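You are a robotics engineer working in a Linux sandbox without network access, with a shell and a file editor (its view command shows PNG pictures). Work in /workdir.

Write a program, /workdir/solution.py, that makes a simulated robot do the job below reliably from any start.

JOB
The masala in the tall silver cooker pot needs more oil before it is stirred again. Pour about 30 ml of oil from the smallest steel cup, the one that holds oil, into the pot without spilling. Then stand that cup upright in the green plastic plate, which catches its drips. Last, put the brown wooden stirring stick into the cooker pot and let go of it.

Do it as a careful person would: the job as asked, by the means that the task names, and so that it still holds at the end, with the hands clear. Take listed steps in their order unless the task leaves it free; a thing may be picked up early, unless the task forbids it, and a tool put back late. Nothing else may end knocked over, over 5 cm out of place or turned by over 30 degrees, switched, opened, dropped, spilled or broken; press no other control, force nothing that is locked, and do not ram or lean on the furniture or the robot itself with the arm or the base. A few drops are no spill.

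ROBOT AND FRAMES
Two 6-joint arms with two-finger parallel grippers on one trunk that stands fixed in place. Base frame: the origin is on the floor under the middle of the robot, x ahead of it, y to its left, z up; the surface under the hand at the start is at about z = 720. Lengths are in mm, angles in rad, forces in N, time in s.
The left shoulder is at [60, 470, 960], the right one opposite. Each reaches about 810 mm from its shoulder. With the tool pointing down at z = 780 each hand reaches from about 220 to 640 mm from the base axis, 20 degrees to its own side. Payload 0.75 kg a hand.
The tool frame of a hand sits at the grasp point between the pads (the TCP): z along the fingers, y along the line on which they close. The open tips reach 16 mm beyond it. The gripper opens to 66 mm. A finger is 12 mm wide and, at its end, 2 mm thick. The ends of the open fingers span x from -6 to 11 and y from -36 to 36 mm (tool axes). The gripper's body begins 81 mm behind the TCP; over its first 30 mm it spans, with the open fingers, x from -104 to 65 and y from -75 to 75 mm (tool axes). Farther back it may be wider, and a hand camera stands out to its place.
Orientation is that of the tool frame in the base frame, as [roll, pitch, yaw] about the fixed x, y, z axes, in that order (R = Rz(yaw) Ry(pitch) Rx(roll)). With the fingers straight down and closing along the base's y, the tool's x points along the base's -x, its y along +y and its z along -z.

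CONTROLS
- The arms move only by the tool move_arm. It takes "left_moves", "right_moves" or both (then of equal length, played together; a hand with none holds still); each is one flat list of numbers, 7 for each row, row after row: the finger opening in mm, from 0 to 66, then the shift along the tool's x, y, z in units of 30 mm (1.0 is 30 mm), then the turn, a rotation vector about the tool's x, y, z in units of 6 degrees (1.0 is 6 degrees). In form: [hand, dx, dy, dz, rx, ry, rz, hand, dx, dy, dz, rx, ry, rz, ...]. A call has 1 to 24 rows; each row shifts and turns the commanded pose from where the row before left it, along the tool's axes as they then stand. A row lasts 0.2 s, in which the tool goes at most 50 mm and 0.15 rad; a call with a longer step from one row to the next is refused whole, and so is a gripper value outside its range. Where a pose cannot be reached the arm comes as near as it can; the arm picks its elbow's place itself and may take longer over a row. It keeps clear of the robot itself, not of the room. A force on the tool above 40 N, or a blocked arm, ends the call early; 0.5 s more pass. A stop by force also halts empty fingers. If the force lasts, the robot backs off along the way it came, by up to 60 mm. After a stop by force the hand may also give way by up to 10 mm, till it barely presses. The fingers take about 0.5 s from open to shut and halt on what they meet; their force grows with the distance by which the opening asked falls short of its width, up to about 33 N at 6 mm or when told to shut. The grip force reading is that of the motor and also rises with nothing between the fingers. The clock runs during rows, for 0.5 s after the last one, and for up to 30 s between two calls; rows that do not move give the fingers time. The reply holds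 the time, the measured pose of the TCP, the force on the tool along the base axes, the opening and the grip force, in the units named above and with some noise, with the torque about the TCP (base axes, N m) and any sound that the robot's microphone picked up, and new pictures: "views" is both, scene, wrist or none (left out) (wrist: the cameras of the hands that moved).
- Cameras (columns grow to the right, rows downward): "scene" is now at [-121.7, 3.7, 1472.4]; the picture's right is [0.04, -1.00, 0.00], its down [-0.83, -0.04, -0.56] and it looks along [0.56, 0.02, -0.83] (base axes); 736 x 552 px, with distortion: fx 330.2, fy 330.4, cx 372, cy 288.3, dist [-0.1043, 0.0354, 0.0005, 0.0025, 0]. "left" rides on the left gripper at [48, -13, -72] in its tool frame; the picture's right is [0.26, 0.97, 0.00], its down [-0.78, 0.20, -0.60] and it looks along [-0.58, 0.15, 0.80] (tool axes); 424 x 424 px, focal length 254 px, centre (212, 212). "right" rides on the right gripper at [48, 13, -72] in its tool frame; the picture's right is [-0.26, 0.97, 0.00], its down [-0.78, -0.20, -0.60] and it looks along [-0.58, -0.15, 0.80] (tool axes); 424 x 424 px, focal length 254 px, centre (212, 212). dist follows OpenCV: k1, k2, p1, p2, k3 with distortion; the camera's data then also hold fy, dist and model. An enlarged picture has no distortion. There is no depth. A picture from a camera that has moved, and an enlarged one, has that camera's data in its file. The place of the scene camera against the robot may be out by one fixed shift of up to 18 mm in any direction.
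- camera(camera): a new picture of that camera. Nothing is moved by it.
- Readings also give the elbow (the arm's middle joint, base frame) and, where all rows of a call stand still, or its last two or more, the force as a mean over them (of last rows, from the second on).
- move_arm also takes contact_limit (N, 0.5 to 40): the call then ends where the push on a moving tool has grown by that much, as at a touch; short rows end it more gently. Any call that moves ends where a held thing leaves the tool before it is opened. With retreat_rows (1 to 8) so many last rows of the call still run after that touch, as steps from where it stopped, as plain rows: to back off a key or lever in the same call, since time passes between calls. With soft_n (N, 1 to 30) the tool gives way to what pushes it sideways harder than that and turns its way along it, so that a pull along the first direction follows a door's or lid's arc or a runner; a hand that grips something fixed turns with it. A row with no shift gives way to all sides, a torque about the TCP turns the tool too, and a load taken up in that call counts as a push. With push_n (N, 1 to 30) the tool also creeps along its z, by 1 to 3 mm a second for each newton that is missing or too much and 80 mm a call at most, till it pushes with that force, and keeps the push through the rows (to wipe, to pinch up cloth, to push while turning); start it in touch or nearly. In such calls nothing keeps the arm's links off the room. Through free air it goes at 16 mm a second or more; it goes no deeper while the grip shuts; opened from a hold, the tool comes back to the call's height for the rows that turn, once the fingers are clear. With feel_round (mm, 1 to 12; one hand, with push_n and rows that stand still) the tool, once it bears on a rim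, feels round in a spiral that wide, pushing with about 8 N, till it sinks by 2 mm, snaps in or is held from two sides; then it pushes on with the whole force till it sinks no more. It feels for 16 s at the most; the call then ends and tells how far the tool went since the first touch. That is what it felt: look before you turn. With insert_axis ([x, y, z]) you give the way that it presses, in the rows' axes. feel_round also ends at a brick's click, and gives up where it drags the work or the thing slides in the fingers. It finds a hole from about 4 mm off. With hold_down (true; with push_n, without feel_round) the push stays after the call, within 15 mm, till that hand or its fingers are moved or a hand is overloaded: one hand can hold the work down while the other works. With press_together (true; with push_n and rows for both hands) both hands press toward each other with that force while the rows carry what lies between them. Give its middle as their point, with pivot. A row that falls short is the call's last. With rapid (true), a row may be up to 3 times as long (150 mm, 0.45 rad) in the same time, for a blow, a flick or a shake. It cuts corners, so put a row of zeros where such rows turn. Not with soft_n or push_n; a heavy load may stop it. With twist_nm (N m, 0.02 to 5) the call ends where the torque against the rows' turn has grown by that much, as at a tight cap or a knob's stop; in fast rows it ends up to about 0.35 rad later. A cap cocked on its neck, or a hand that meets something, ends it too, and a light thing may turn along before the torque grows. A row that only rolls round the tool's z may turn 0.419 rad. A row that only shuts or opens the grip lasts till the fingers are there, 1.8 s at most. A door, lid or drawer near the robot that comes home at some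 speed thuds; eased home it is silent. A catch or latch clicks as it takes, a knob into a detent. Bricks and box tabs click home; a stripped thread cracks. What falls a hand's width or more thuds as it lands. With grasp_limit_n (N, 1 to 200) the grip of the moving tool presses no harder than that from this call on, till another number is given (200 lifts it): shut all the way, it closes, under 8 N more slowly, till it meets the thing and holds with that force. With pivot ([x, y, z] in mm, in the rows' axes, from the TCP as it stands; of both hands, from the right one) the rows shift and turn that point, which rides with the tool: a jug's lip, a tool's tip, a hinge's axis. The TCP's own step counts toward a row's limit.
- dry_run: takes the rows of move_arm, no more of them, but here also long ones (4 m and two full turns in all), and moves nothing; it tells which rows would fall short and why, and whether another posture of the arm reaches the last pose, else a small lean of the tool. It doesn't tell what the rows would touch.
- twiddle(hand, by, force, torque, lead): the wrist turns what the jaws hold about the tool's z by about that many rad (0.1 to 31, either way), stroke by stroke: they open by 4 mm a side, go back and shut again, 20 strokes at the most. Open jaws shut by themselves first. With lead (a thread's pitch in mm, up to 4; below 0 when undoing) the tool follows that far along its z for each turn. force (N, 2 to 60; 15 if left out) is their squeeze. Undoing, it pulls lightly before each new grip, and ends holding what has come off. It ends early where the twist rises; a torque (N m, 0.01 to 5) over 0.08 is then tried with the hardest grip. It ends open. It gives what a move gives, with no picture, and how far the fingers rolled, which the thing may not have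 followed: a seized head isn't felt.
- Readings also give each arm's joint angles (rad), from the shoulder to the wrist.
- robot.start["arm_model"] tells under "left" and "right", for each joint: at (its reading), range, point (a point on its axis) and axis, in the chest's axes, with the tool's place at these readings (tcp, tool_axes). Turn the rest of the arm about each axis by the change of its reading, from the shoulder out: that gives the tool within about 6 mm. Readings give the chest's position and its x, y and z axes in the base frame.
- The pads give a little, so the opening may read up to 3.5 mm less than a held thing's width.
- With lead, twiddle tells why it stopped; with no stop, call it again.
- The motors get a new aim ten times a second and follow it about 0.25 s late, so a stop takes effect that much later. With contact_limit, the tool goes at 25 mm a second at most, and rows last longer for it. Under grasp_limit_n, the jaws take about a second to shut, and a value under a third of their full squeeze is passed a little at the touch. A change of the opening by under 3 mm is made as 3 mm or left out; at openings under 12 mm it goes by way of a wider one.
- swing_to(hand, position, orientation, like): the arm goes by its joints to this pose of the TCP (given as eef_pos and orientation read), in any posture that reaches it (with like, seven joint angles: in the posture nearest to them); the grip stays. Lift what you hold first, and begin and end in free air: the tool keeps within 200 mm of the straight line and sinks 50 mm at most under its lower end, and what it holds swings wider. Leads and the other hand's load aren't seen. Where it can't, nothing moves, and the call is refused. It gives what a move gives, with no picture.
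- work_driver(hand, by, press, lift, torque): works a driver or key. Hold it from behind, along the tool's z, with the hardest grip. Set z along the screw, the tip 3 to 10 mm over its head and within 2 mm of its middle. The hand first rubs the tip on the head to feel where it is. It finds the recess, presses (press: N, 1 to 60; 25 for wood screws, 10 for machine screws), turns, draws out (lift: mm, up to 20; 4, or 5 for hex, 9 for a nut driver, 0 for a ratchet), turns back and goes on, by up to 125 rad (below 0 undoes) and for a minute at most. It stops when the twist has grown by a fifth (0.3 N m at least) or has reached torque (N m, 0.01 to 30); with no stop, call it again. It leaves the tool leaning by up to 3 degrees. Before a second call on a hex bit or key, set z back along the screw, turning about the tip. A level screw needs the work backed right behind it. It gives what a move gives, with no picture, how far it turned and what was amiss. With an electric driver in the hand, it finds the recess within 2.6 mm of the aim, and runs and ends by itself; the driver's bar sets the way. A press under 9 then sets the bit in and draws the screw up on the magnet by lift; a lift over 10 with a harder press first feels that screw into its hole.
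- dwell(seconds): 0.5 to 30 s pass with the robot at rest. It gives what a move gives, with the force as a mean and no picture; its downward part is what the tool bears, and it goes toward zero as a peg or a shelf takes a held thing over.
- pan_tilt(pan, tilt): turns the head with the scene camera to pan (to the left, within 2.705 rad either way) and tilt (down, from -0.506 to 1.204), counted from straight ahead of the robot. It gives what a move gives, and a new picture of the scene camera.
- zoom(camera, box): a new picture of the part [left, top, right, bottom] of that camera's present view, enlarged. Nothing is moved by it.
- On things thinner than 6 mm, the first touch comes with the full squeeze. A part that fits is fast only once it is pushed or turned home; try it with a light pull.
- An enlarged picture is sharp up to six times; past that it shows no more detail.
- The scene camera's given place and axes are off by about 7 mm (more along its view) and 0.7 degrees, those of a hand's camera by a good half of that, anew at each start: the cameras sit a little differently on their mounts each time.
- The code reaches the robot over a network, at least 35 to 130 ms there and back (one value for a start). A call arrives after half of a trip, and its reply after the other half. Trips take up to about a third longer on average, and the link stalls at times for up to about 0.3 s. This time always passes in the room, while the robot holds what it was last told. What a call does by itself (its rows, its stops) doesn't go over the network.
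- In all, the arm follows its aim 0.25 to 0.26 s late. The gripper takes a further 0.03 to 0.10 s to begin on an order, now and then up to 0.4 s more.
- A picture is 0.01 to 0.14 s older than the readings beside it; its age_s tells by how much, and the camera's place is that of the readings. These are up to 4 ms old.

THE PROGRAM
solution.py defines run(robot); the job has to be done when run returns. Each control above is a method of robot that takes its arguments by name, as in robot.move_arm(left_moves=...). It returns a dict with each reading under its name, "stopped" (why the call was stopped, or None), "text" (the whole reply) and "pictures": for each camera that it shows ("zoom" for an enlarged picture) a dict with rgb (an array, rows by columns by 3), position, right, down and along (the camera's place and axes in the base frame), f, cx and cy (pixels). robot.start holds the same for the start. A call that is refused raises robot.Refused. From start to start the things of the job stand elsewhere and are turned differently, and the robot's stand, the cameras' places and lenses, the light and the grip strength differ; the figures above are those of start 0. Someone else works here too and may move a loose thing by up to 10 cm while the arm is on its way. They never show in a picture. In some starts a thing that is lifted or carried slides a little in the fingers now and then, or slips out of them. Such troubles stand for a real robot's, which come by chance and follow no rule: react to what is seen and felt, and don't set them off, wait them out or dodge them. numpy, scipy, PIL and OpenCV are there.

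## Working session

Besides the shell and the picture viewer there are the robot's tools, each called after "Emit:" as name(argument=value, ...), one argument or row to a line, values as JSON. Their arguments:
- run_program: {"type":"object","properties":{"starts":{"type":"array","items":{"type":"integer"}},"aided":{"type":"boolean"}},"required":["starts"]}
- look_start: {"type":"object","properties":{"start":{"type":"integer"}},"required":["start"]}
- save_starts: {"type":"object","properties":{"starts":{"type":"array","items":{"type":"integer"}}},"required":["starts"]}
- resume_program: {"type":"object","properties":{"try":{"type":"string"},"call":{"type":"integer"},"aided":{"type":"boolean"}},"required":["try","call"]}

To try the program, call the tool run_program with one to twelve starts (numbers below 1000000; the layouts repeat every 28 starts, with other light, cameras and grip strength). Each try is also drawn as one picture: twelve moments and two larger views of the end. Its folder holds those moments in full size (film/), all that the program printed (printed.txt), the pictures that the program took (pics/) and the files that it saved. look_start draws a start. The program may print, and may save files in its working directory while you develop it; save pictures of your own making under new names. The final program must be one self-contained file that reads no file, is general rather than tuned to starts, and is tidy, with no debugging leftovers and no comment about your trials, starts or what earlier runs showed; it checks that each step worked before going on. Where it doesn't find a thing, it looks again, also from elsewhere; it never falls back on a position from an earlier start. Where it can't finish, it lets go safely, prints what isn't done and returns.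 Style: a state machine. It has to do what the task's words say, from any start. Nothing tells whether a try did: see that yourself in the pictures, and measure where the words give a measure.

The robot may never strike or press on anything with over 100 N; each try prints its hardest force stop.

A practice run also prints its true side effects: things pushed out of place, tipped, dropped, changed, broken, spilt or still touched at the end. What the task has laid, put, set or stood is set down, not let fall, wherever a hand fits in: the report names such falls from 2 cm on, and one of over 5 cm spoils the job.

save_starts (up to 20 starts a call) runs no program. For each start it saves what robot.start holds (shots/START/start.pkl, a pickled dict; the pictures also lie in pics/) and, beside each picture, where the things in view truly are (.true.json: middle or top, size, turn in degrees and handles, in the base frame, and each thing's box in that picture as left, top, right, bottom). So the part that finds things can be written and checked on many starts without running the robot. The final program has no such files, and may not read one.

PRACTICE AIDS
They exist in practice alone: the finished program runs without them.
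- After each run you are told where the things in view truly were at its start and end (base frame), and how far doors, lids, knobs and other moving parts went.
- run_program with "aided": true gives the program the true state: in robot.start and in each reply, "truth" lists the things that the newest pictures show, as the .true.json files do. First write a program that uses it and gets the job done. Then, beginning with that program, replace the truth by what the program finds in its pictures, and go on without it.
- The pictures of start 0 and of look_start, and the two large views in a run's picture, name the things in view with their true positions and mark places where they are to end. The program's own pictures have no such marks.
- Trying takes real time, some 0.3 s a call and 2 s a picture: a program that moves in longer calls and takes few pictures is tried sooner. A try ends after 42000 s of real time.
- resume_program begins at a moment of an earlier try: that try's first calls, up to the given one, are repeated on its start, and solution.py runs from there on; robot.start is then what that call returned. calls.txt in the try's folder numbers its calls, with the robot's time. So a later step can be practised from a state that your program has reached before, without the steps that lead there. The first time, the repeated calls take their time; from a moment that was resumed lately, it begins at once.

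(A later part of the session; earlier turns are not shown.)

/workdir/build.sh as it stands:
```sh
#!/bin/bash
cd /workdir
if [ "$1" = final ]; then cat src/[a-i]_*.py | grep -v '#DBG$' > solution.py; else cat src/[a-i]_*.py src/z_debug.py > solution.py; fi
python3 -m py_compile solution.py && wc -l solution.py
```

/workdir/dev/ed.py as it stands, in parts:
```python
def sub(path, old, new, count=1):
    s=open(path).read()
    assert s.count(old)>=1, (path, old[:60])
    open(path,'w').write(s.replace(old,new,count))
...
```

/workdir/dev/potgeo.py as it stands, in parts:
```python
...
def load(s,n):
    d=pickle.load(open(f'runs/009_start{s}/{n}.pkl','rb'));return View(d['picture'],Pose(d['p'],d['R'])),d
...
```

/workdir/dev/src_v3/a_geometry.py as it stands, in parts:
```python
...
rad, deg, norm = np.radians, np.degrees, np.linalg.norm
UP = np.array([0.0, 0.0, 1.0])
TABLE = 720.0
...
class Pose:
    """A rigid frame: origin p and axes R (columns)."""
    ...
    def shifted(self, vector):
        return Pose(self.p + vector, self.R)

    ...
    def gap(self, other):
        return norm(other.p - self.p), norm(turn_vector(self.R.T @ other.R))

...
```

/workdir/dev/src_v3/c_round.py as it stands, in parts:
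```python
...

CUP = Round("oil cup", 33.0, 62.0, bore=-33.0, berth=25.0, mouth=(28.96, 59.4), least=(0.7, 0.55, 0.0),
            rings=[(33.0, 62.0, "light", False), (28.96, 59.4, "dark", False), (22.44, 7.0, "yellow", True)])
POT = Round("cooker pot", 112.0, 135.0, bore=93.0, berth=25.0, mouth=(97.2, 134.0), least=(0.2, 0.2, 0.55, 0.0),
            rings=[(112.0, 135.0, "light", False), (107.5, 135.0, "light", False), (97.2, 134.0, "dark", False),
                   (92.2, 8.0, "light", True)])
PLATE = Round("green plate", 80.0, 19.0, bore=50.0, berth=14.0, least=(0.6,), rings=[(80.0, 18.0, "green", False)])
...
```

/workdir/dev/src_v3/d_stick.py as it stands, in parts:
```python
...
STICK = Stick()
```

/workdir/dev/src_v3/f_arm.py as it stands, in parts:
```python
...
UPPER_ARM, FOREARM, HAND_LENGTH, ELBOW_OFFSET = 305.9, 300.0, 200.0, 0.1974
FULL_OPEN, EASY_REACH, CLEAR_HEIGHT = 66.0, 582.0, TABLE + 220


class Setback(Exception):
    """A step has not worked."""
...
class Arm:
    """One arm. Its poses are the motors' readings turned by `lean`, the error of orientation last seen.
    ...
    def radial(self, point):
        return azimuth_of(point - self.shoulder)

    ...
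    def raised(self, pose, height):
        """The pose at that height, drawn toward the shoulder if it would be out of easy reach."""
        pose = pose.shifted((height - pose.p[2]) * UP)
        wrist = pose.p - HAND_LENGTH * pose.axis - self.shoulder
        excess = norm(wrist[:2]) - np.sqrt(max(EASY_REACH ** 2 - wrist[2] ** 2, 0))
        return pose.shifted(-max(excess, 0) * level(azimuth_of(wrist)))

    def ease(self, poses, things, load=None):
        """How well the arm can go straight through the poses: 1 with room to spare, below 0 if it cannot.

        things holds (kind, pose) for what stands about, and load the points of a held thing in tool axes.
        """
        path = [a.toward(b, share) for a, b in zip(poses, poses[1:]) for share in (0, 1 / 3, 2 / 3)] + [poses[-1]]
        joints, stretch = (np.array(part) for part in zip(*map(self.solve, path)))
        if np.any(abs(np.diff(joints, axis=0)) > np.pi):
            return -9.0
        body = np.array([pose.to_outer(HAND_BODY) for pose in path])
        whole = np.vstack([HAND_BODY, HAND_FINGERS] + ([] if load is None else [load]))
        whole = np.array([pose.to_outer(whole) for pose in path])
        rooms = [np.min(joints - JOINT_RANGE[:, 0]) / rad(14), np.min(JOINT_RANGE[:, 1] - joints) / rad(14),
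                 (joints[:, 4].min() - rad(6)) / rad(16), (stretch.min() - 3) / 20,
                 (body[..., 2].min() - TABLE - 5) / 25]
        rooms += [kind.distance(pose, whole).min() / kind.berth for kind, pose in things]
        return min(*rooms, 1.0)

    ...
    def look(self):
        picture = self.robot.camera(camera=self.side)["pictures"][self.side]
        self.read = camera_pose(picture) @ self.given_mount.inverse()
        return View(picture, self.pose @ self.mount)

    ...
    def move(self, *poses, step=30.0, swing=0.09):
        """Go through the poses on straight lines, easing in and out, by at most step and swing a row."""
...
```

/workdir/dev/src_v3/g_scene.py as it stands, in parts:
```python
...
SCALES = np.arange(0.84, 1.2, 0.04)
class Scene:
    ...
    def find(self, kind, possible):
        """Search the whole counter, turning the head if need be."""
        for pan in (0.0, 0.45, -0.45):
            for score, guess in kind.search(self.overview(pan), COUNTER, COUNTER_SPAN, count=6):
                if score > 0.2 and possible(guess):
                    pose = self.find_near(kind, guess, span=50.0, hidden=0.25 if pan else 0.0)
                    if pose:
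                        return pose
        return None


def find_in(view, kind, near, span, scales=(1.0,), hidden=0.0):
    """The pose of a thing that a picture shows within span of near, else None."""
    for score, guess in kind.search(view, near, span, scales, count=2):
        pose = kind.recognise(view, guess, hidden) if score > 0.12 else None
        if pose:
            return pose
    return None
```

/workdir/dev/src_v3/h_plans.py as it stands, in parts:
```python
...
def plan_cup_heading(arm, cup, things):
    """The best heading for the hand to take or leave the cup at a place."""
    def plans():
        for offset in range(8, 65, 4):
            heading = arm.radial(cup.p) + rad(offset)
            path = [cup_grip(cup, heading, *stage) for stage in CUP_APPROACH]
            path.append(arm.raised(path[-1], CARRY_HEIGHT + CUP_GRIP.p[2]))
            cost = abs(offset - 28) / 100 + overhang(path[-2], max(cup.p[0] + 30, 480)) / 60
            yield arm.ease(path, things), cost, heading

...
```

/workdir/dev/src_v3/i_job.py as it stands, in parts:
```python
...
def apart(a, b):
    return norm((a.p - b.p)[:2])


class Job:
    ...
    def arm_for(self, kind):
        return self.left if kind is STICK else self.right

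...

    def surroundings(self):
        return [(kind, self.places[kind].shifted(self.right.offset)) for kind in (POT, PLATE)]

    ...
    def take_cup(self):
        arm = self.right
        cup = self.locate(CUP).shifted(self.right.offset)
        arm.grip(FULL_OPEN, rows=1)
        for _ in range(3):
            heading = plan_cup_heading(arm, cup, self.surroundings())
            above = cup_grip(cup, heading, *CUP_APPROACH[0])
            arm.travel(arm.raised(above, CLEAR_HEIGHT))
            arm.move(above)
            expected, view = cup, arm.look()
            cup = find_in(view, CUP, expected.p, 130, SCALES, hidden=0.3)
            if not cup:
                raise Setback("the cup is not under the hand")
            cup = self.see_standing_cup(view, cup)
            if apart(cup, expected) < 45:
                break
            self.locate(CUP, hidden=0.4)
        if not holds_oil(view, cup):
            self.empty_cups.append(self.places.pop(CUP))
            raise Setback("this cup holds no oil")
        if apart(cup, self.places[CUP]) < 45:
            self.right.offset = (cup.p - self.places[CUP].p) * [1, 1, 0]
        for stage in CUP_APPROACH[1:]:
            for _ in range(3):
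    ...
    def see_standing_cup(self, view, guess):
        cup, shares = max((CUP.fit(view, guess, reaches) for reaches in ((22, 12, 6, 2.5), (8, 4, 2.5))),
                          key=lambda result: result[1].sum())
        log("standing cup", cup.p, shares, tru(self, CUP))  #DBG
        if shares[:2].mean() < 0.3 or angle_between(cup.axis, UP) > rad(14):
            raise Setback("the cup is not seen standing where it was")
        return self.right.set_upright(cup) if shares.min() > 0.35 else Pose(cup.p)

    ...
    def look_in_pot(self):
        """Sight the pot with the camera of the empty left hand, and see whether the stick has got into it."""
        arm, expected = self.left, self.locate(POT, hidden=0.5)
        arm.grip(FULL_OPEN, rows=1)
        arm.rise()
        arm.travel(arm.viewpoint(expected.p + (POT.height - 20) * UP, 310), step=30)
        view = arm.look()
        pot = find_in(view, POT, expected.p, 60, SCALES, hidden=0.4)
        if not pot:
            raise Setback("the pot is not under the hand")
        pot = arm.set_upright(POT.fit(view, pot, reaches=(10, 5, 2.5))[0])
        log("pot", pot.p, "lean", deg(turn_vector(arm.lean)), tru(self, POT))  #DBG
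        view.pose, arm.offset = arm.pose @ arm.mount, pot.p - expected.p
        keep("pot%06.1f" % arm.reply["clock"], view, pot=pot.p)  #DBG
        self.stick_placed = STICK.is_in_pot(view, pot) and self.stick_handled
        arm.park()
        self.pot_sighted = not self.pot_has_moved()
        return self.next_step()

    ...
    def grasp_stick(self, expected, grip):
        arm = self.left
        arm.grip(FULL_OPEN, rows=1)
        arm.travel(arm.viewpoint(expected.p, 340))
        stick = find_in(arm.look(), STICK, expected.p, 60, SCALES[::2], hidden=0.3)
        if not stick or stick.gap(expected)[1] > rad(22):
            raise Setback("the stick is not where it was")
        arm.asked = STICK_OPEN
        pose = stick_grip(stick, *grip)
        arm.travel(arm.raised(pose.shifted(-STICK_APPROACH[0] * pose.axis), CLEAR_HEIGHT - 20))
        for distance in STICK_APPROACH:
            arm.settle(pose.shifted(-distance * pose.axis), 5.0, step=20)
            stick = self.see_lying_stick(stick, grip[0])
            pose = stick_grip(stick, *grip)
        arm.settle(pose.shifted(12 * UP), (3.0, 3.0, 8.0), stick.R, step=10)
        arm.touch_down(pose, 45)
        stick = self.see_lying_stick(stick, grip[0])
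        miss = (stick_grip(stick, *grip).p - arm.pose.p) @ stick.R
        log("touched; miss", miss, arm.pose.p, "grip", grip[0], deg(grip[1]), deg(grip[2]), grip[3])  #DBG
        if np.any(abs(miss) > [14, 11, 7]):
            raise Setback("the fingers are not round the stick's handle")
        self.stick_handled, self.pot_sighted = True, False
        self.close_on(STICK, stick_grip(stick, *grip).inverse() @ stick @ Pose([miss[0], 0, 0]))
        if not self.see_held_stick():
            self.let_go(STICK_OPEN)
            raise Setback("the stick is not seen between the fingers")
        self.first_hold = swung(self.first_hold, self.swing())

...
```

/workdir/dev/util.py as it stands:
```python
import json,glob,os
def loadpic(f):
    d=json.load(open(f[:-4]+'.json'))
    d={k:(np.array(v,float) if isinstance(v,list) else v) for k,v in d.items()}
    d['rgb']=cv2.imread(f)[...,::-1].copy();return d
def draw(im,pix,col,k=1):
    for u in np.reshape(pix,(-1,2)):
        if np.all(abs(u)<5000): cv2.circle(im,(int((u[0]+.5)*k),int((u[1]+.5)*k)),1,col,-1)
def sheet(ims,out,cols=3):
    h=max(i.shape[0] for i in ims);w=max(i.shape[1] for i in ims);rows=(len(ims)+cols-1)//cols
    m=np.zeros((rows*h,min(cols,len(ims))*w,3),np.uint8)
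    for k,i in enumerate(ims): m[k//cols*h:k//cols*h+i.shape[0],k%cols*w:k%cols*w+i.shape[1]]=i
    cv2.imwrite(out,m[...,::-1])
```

```bash
cd /workdir && python3 - <<'E'
exec(open('dev/ed.py').read())
# keep-out
sub('src/f_arm.py','''FULL_OPEN, EASY_REACH, CLEAR_HEIGHT = 66.0, 582.0, TABLE + 220
''','''FULL_OPEN, EASY_REACH, CLEAR_HEIGHT = 66.0, 582.0, TABLE + 220
DECK_FRONT, DECK_TOP = 168.0, 865.0  # the hands are kept out of the robot's own deck
''')
sub('src/f_arm.py','''                 (body[..., 2].min() - TABLE - 5) / 25]
''','''                 (body[..., 2].min() - TABLE - 5) / 25,
                 np.maximum(body[..., 0] - DECK_FRONT, body[..., 2] - DECK_TOP).min() / 30]
''')
# recognition
sub('src/c_round.py','least=(0.7, 0.55, 0.0)','least=(0.45, 0.5, 0.0)')
sub('src/g_scene.py','if score > 0.12 else None','if score > 0.45 * (1 - hidden) else None')
sub('src/g_scene.py','if score > 0.2 and possible','if score > 0.15 and possible')
sub('src/i_job.py','''    def surroundings(self):
''','''    def sight(self, kind, place, span, hidden):
        """Find a thing within span of a place with the camera of its hand, if need be from beside and above.

        Gives the picture and the thing's pose.
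        """
        arm = self.arm_for(kind)
        first = arm.pose
        for shift in (None, (-30, 25, 20), (10, -30, 40)):
            if shift:
                arm.move(arm.raised(first.shifted(shift), first.p[2] + shift[2]))
            view = arm.look()
            pose = find_in(view, kind, place.p, span, SCALES, hidden)
            if pose:
                return view, pose
        raise Setback(f"the {kind.name} is not under the hand")

    def surroundings(self):
''')
sub('src/i_job.py','''    def sight(self, kind, place, span, hidden):
        """Find a thing within span of a place with the camera of its hand, if need be from beside and above.

        Gives the picture and the thing's pose.
        """
        arm = self.arm_for(kind)
        first = arm.pose
        for shift in (None, (-30, 25, 20), (10, -30, 40)):
            if shift:
                arm.move(arm.raised(first.shifted(shift), first.p[2] + shift[2]))
            view = arm.look()
            pose = find_in(view, kind, place.p, span, SCALES, hidden)
            if pose:
                return view, pose
        raise Setback(f"the {kind.name} is not under the hand")

''','')
sub('src/g_scene.py','''        if pose:
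            return pose
    return None

''','''        if pose:
            return pose
    return None


def find_under(arm, kind, near, span, hidden):
    """Find a thing with a hand camera, if need be from beside and above; gives the picture and the thing's pose."""
    first = arm.pose
    for shift in (None, (-30, 25, 20), (10, -30, 40)):
        if shift:
            arm.move(arm.raised(first.shifted(shift), first.p[2] + shift[2]))
        view = arm.look()
        pose = find_in(view, kind, near, span, SCALES, hidden)
        if pose:
            return view, pose
    raise Setback(f"the {kind.name} is not under the hand")

''', 1) if False else None
s=open('src/g_scene.py').read().rstrip('\n')+'''


def find_under(arm, kind, near, span, hidden):
    """Find a thing with a hand camera, if need be from beside and above; gives the picture and the thing's pose."""
    first = arm.pose
    for shift in (None, (-30, 25, 20), (10, -30, 40)):
        if shift:
            arm.move(arm.raised(first.shifted(shift), first.p[2] + shift[2]))
        view = arm.look()
        pose = find_in(view, kind, near, span, SCALES, hidden)
        if pose:
            return view, pose
    raise Setback(f"the {kind.name} is not under the hand")


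'''
open('src/g_scene.py','w').write(s)
sub('src/i_job.py','''            expected, view = cup, arm.look()
            cup = find_in(view, CUP, expected.p, 130, SCALES, hidden=0.3)
            if not cup:
                raise Setback("the cup is not under the hand")
            cup = self.see_standing_cup(view, cup)
            if apart(cup, expected) < 45:
''','''            view, seen = find_under(arm, CUP, cup.p, 130, hidden=0.15)
            expected, cup = cup, self.see_standing_cup(view, seen)
            if apart(cup, expected) < 45:
''')
sub('src/i_job.py','''        view = arm.look()
        pot = find_in(view, POT, expected.p, 60, SCALES, hidden=0.4)
        if not pot:
            raise Setback("the pot is not under the hand")
''','''        view, pot = find_under(arm, POT, expected.p, 60, hidden=0.4)
''')
sub('src/i_job.py','''        stick = find_in(arm.look(), STICK, expected.p, 60, SCALES[::2], hidden=0.3)
        if not stick or stick.gap(expected)[1] > rad(22):
            raise Setback("the stick is not where it was")
''','''        _, stick = find_under(arm, STICK, expected.p, 60, hidden=0.3)
        if stick.gap(expected)[1] > rad(22):
            raise Setback("the stick does not lie as it did")
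''')
E
./build.sh; cat dev/plan2.py; cat dev/load.py; cat dev/brief.sh
```

```text
1591 solution.py
exec(open('dev/load.py').read())
import time
def log(*a): print(' '.join(f'{x:.2f}' if isinstance(x,float) else '' for x in a).strip(),end=' ')
def mk(side):
    a=Arm.__new__(Arm);a.sign=1 if side=='right' else -1;a.shoulder=np.array([60.,-470*a.sign,960]);a.lean=np.eye(3);return a
L,R=mk('left'),mk('right')
q=np.array([.3,.2,1.5,.7,.6,-1.]);print(L.solve(L.pose_at(q)))
for s in range(28):
    d=dict(truth=json.load(open(f'shots/{s}/pics/000_scene.true.json'))['things'])
    P=lambda n:Pose([*truth(d,n)['centre'][:2],720])
    pot,cup,plate=P('cooker'),P('oil cup'),P('green');t=truth(d,'stirring');st=Pose([*t['centre'][:2],724.5],about_z(rad(t['yaw'])))
    print(s,end=' ');t0=time.time()
    def T(f):
        try: return f()
        except Setback as e: print('FAIL',end=' ')
    #h=T(lambda:plan_cup_heading(R,cup,[(POT,pot),(PLATE,plate)]));print('cup',h and round(deg(h-R.radial(cup.p))),end=' | ')
    #h=T(lambda:plan_cup_heading(R,plate.shifted(3*UP),[(POT,pot),(PLATE,plate)]));print('plate',h and round(deg(h-R.radial(plate.p))),end=' | ')
    #tp=T(lambda:plan_tipping(R,pot,rad(85)));print('tip',tp and (round(deg(tp.lip)),round(deg(tp.heading-R.radial(pot.p))),round(tp.spot[2]),round(norm((tp.spot-pot.p)[:2]))),end=' | ')
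    g=T(lambda:plan_stick_grip(L,st,pot))
    if g:
        print('grip',g[0],round(deg(g[1])),round(deg(g[2])),g[3],deg(L.solve(stick_grip(st,*g))[0][3:]).round(),end=' ')
        ih=stick_grip(st,*g).inverse()@st
        for sw in (0,25,45):
            e=T(lambda:plan_entry(L,pot,swung(ih,rad(sw)),ih));print(e and (round(deg(np.arcsin(e[0].R[2,0]))),round(deg(np.arcsin(e[-1].R[2,0]))),round((deg(azimuth_of(e[0].R[:,0])-L.radial(pot.p))+90)%180-90)),end=' ')
    print('%.1fs'%(time.time()-t0))
import glob as _g, pickle, json
def log(*a): print('   ',*a)
for _f in sorted(_g.glob('/workdir/src/[a-h]_*.py')): exec(compile(open(_f).read(),_f,'exec'))
exec(open('/workdir/dev/dbg.py').read());exec(open('/workdir/dev/util.py').read())
#!/bin/bash
for d in runs/$1_start*; do echo "--- $d"; grep "^=====\|^[A-Z_]*: \|PASS\|^Poured\|^Not done" $d/printed.txt | sed 's/=====//; s/\.[0-9]0$//; s/tilt.*poured//' | cut -c1-110 | tr '\n' ';' ; echo; done
```

```bash
cd /workdir && sed -i 's/e=T(lambda:plan_entry(L,pot,stick_grip(st,\*g).inverse()@st));print(e and (e\[0\]\[0\]\[0\].*$/ih=stick_grip(st,*g).inverse()@st;e=T(lambda:plan_entry(L,pot,ih,ih));print(e and round(deg(np.arcsin(e[0].R[2,0]))),end=" ")/' dev/plan1.py && sed -i 's/print(s,end=/print(s,plate.p[:2],end=/' dev/plan1.py && time python3 dev/plan1.py 2>&1 | cut -c1-230
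```

```text
(array([ 0.3,  0.2,  1.5,  0.7,  0.6, -1. ]), np.float64(124.01664714722847))
0 [ 327. -276.] 0.99  0.00 cup 28 | 0.96  0.00 plate 28 | 1.00  0.00 tip (55, 20, 915, 15) | 0.80  0.33 grip 68 -6 0 1 [  3.  58. -31.] 0.80  0.00 40 2.0s
1 [ 372. -218.] 0.99  0.11 cup 28 | 0.96  0.00 plate 28 | 1.00  0.00 tip (55, 20, 915, 15) | 0.92  0.15 grip 68 0 0 1 [   0.   21. -115.] 0.99  0.00 40 2.1s
2 [ 392. -360.] 0.78  0.28 cup 24 | 0.96  0.00 plate 28 | 1.00  0.00 tip (55, 20, 915, 15) | 0.99  0.15 grip 68 0 0 1 [ -0.  33. -56.] 0.99  0.00 40 2.0s
3 [ 323. -268.] 0.78  0.27 cup 24 | 0.96  0.00 plate 28 | 1.00  0.00 tip (55, 20, 915, 15) | 0.99  0.15 grip 68 0 0 1 [  0.  29. 117.] 0.99  0.00 40 2.0s
4 [ 382. -319.] 0.78  0.04 cup 28 | 0.96  0.00 plate 28 | 1.00  0.00 tip (55, 20, 915, 15) | 1.00  0.17 grip 68 6 0 1 [-11.  33. -92.] 1.00  0.00 40 2.0s
5 [ 318. -179.] 0.99  0.06 cup 28 | 0.96  0.00 plate 28 | 1.00  0.00 tip (55, 20, 915, 15) | 0.75  0.38 grip 68 0 0 1 [   0.   18. -161.] 0.99  0.15 40 2.1s
6 [ 337. -342.] 0.78  0.05 cup 24 | 0.96  0.04 plate 32 | 1.00  0.00 tip (55, 20, 915, 15) | 0.80  0.17 grip 68 -6 0 1 [  14.   20. -142.] 0.80  0.00 40 2.1s
7 [ 326. -197.] 0.99  0.23 cup 28 | 0.96  0.00 plate 28 | 1.00  0.00 tip (55, 20, 915, 15) | 0.99  0.21 grip 68 0 0 1 [ -0.  52. -89.] 0.99  0.00 40 2.1s
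8 [ 321. -250.] 0.99  0.02 cup 28 | 0.96  0.00 plate 28 | 1.00  0.00 tip (55, 20, 915, 15) | 0.82  0.15 grip 68 0 0 1 [   0.   19. -111.] 0.99  0.00 40 2.1s
9 [ 299. -209.] 0.99  0.13 cup 28 | 0.96  0.04 plate 32 | 1.00  0.00 tip (55, 20, 915, 15) | 0.79  0.15 grip 68 0 0 1 [   0.   19. -132.] 0.99  0.07 40 2.0s
10 [ 352. -326.] 0.78  0.08 cup 24 | 0.96  0.00 plate 28 | 1.00  0.00 tip (55, 20, 915, 15) | 0.51  0.43 grip 68 -18 0 1 [  22.   34. -157.] 0.48  0.07 40 2.0s
11 [ 304. -283.] 0.99  0.02 cup 28 | 0.96  0.12 plate 40 | 1.00  0.00 tip (55, 20, 915, 15) | 0.58  0.48 grip 68 0 10 1 [-15.  28. 148.] 0.64  0.00 40 2.0s
12 [ 348. -396.] 0.78  0.00 cup 28 | 0.96  0.12 plate 40 | 1.00  0.00 tip (55, 20, 915, 15) | 0.80  0.17 grip 68 -6 0 1 [   4.   44. -153.] 0.80  0.00 40 2.0s
13 [ 332. -265.] 0.99  0.18 cup 28 | 0.96  0.00 plate 28 | 1.00  0.00 tip (55, 20, 915, 15) | 0.57  0.42 grip 68 -12 0 1 [  16.   27. -158.] 0.57  0.07 40 2.1s
14 [ 380. -242.] 0.99  0.00 cup 28 | 0.96  0.00 plate 28 | 1.00  0.00 tip (55, 20, 915, 15) | 0.80  0.17 grip 68 -6 0 1 [   6.   35. -151.] 0.80  0.00 40 2.1s
15 [ 385. -276.] 0.78  0.27 cup 24 | 0.96  0.00 plate 28 | 1.00  0.00 tip (55, 20, 915, 15) | 0.84  0.50 grip 68 6 10 1 [  2.  27. 116.] 0.84  0.00 40 2.1s
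16 [ 308. -291.] 0.78  0.25 cup 24 | 0.96  0.12 plate 40 | 1.00  0.00 tip (55, 20, 915, 15) | 0.99  0.15 grip 68 0 0 1 [  0.  28. 109.] 0.99  0.00 40 2.0s
17 [ 314. -171.] 0.99  0.15 cup 28 | 0.96  0.00 plate 28 | 1.00  0.00 tip (55, 20, 915, 15) | 0.40  0.45 grip 68 -24 0 1 [-29.  37. 161.] 0.40  0.07 40 2.0s
18 [ 339. -208.] 0.99  0.10 cup 28 | 0.96  0.00 plate 28 | 1.00  0.00 tip (55, 20, 915, 15) | 1.00  0.17 grip 68 6 0 1 [ -13.   25. -105.] 1.00  0.00 40 2.0s
19 [ 368. -248.] 0.78  0.20 cup 24 | 0.96  0.00 plate 28 | 1.00  0.00 tip (55, 20, 915, 15) | 0.80  0.17 grip 68 -6 0 1 [  15.   21. -133.] 0.80  0.00 40 2.0s
20 [ 384. -342.] 0.78  0.00 cup 28 | 0.96  0.00 plate 28 | 1.00  0.00 tip (55, 20, 915, 15) | 0.2s
21 [ 308. -186.] 0.99  0.28 cup 28 | 0.96  0.00 plate 28 | 1.00  0.00 tip (55, 20, 915, 15) | 0.95  0.20 grip 68 6 0 1 [ 5. 55. 39.] 0.95  0.00 40 2.1s
22 [ 299. -122.] 0.99  0.36 cup 28 | 0.96  0.00 plate 28 | 1.00  0.00 tip (55, 20, 915, 15) | 0.99  0.17 grip 68 6 0 1 [ -9.  41. -83.] 0.99  0.00 40 2.0s
23 [ 346. -245.] 0.78  0.26 cup 24 | 0.96  0.00 plate 28 | 1.00  0.00 tip (55, 20, 915, 15) | 0.80  0.30 grip 68 -6 0 1 [  3.  58. -26.] 0.80  0.00 40 2.0s
24 [ 352. -311.] 0.98  0.18 cup 32 | 0.96  0.00 plate 28 | 1.00  0.00 tip (55, 20, 915, 15) | 0.99  0.16 grip 68 0 0 1 [-0. 52. 51.] 0.99  0.00 40 2.0s
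25 [ 327. -357.] 0.78  0.16 cup 24 | 0.96  0.12 plate 40 | 1.00  0.00 tip (55, 20, 915, 15) | 0.80  0.17 grip 68 -6 0 1 [-12.  29.  92.] 0.80  0.00 40 2.0s
26 [ 303. -368.] 0.99  0.08 cup 32 | 0.96  0.28 plate 56 | 1.00  0.00 tip (55, 20, 915, 15) | 0.99  0.15 grip 68 0 0 1 [-0. 48. 43.] 0.99  0.00 40 2.0s
27 [ 371. -329.] 0.78  0.24 cup 24 | 0.96  0.00 plate 28 | 1.00  0.00 tip (55, 20, 915, 15) | 0.80  0.17 grip 68 -6 0 1 [-7. 44. 65.] 0.80  0.00 40 2.1s
real	0m55.648s
user	0m55.807s
sys	0m0.032s
```

```bash
cd /workdir && sed -i 's/for offset in range(8, 65, 4):/for offset in range(8, 81, 4):/' src/h_plans.py && cat > dev/plan3.py <<'E'
exec(open('dev/load.py').read())
def log(*a): print(' '.join(f'{x:.2f}' if isinstance(x,float) else '' for x in a[:4]).strip(),end=' ')
def mk(side):
    a=Arm.__new__(Arm);a.sign=1 if side=='right' else -1;a.shoulder=np.array([60.,-470*a.sign,960]);a.lean=np.eye(3);return a
R=mk('right')
for x in (240,260,280,300):
    print(x,end=': ')
    for y in (-480,-420,-360,-300,-240,-180,-120,-60):
        plate=Pose([x,y,720])
        try: h=plan_cup_heading(R,plate.shifted(3*UP),[(PLATE,plate)]); print(round(deg(h-R.radial(plate.p))),end=' | ')
        except Setback: print('FAIL',end=' | ')
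    print()
E
python3 dev/plan3.py; grep -h "plate middle" -r runs/01[0-9]_start*/printed.txt | head -0; ls runs | tail -40 | tr '\n' ' '
```

```text
240: -0.88 FAIL | 0.04 80 | 0.55 80 | 0.96 80 | 0.96 72 | 0.96 64 | 0.96 60 | 0.96 56 | 
260: -0.28 FAIL | 0.67 80 | 0.96 76 | 0.96 64 | 0.96 56 | 0.94 48 | 0.96 44 | 0.96 40 | 
280: 0.31 80 | 0.96 76 | 0.96 60 | 0.96 52 | 0.94 40 | 0.96 36 | 0.96 32 | 0.96 28 | 
300: 0.96 80 | 0.96 68 | 0.96 56 | 0.96 44 | 0.96 36 | 0.96 28 | 0.96 28 | 0.96 28 | 
009_start22 009_start5 009_start7 010_start0 011_start20 011_start22 011_start4 012_start1 012_start11 012_start22 012_start4 013_start1 013_start11 013_start4 014_start10 014_start2 014_start3 014_start6 014_start8 014_start9 015_start12 015_start13 015_start3 015_start8 016_start42 016_start43 016_start44 016_start45 016_start46 016_start47 016_start49 016_start51 016_start52 016_start53 016_start54 016_start55 017_start44 017_start51 017_start54 020_start54 
```

```bash
cd /workdir && ./build.sh && cp -r src dev/src_v4
```

```text
1591 solution.py
```

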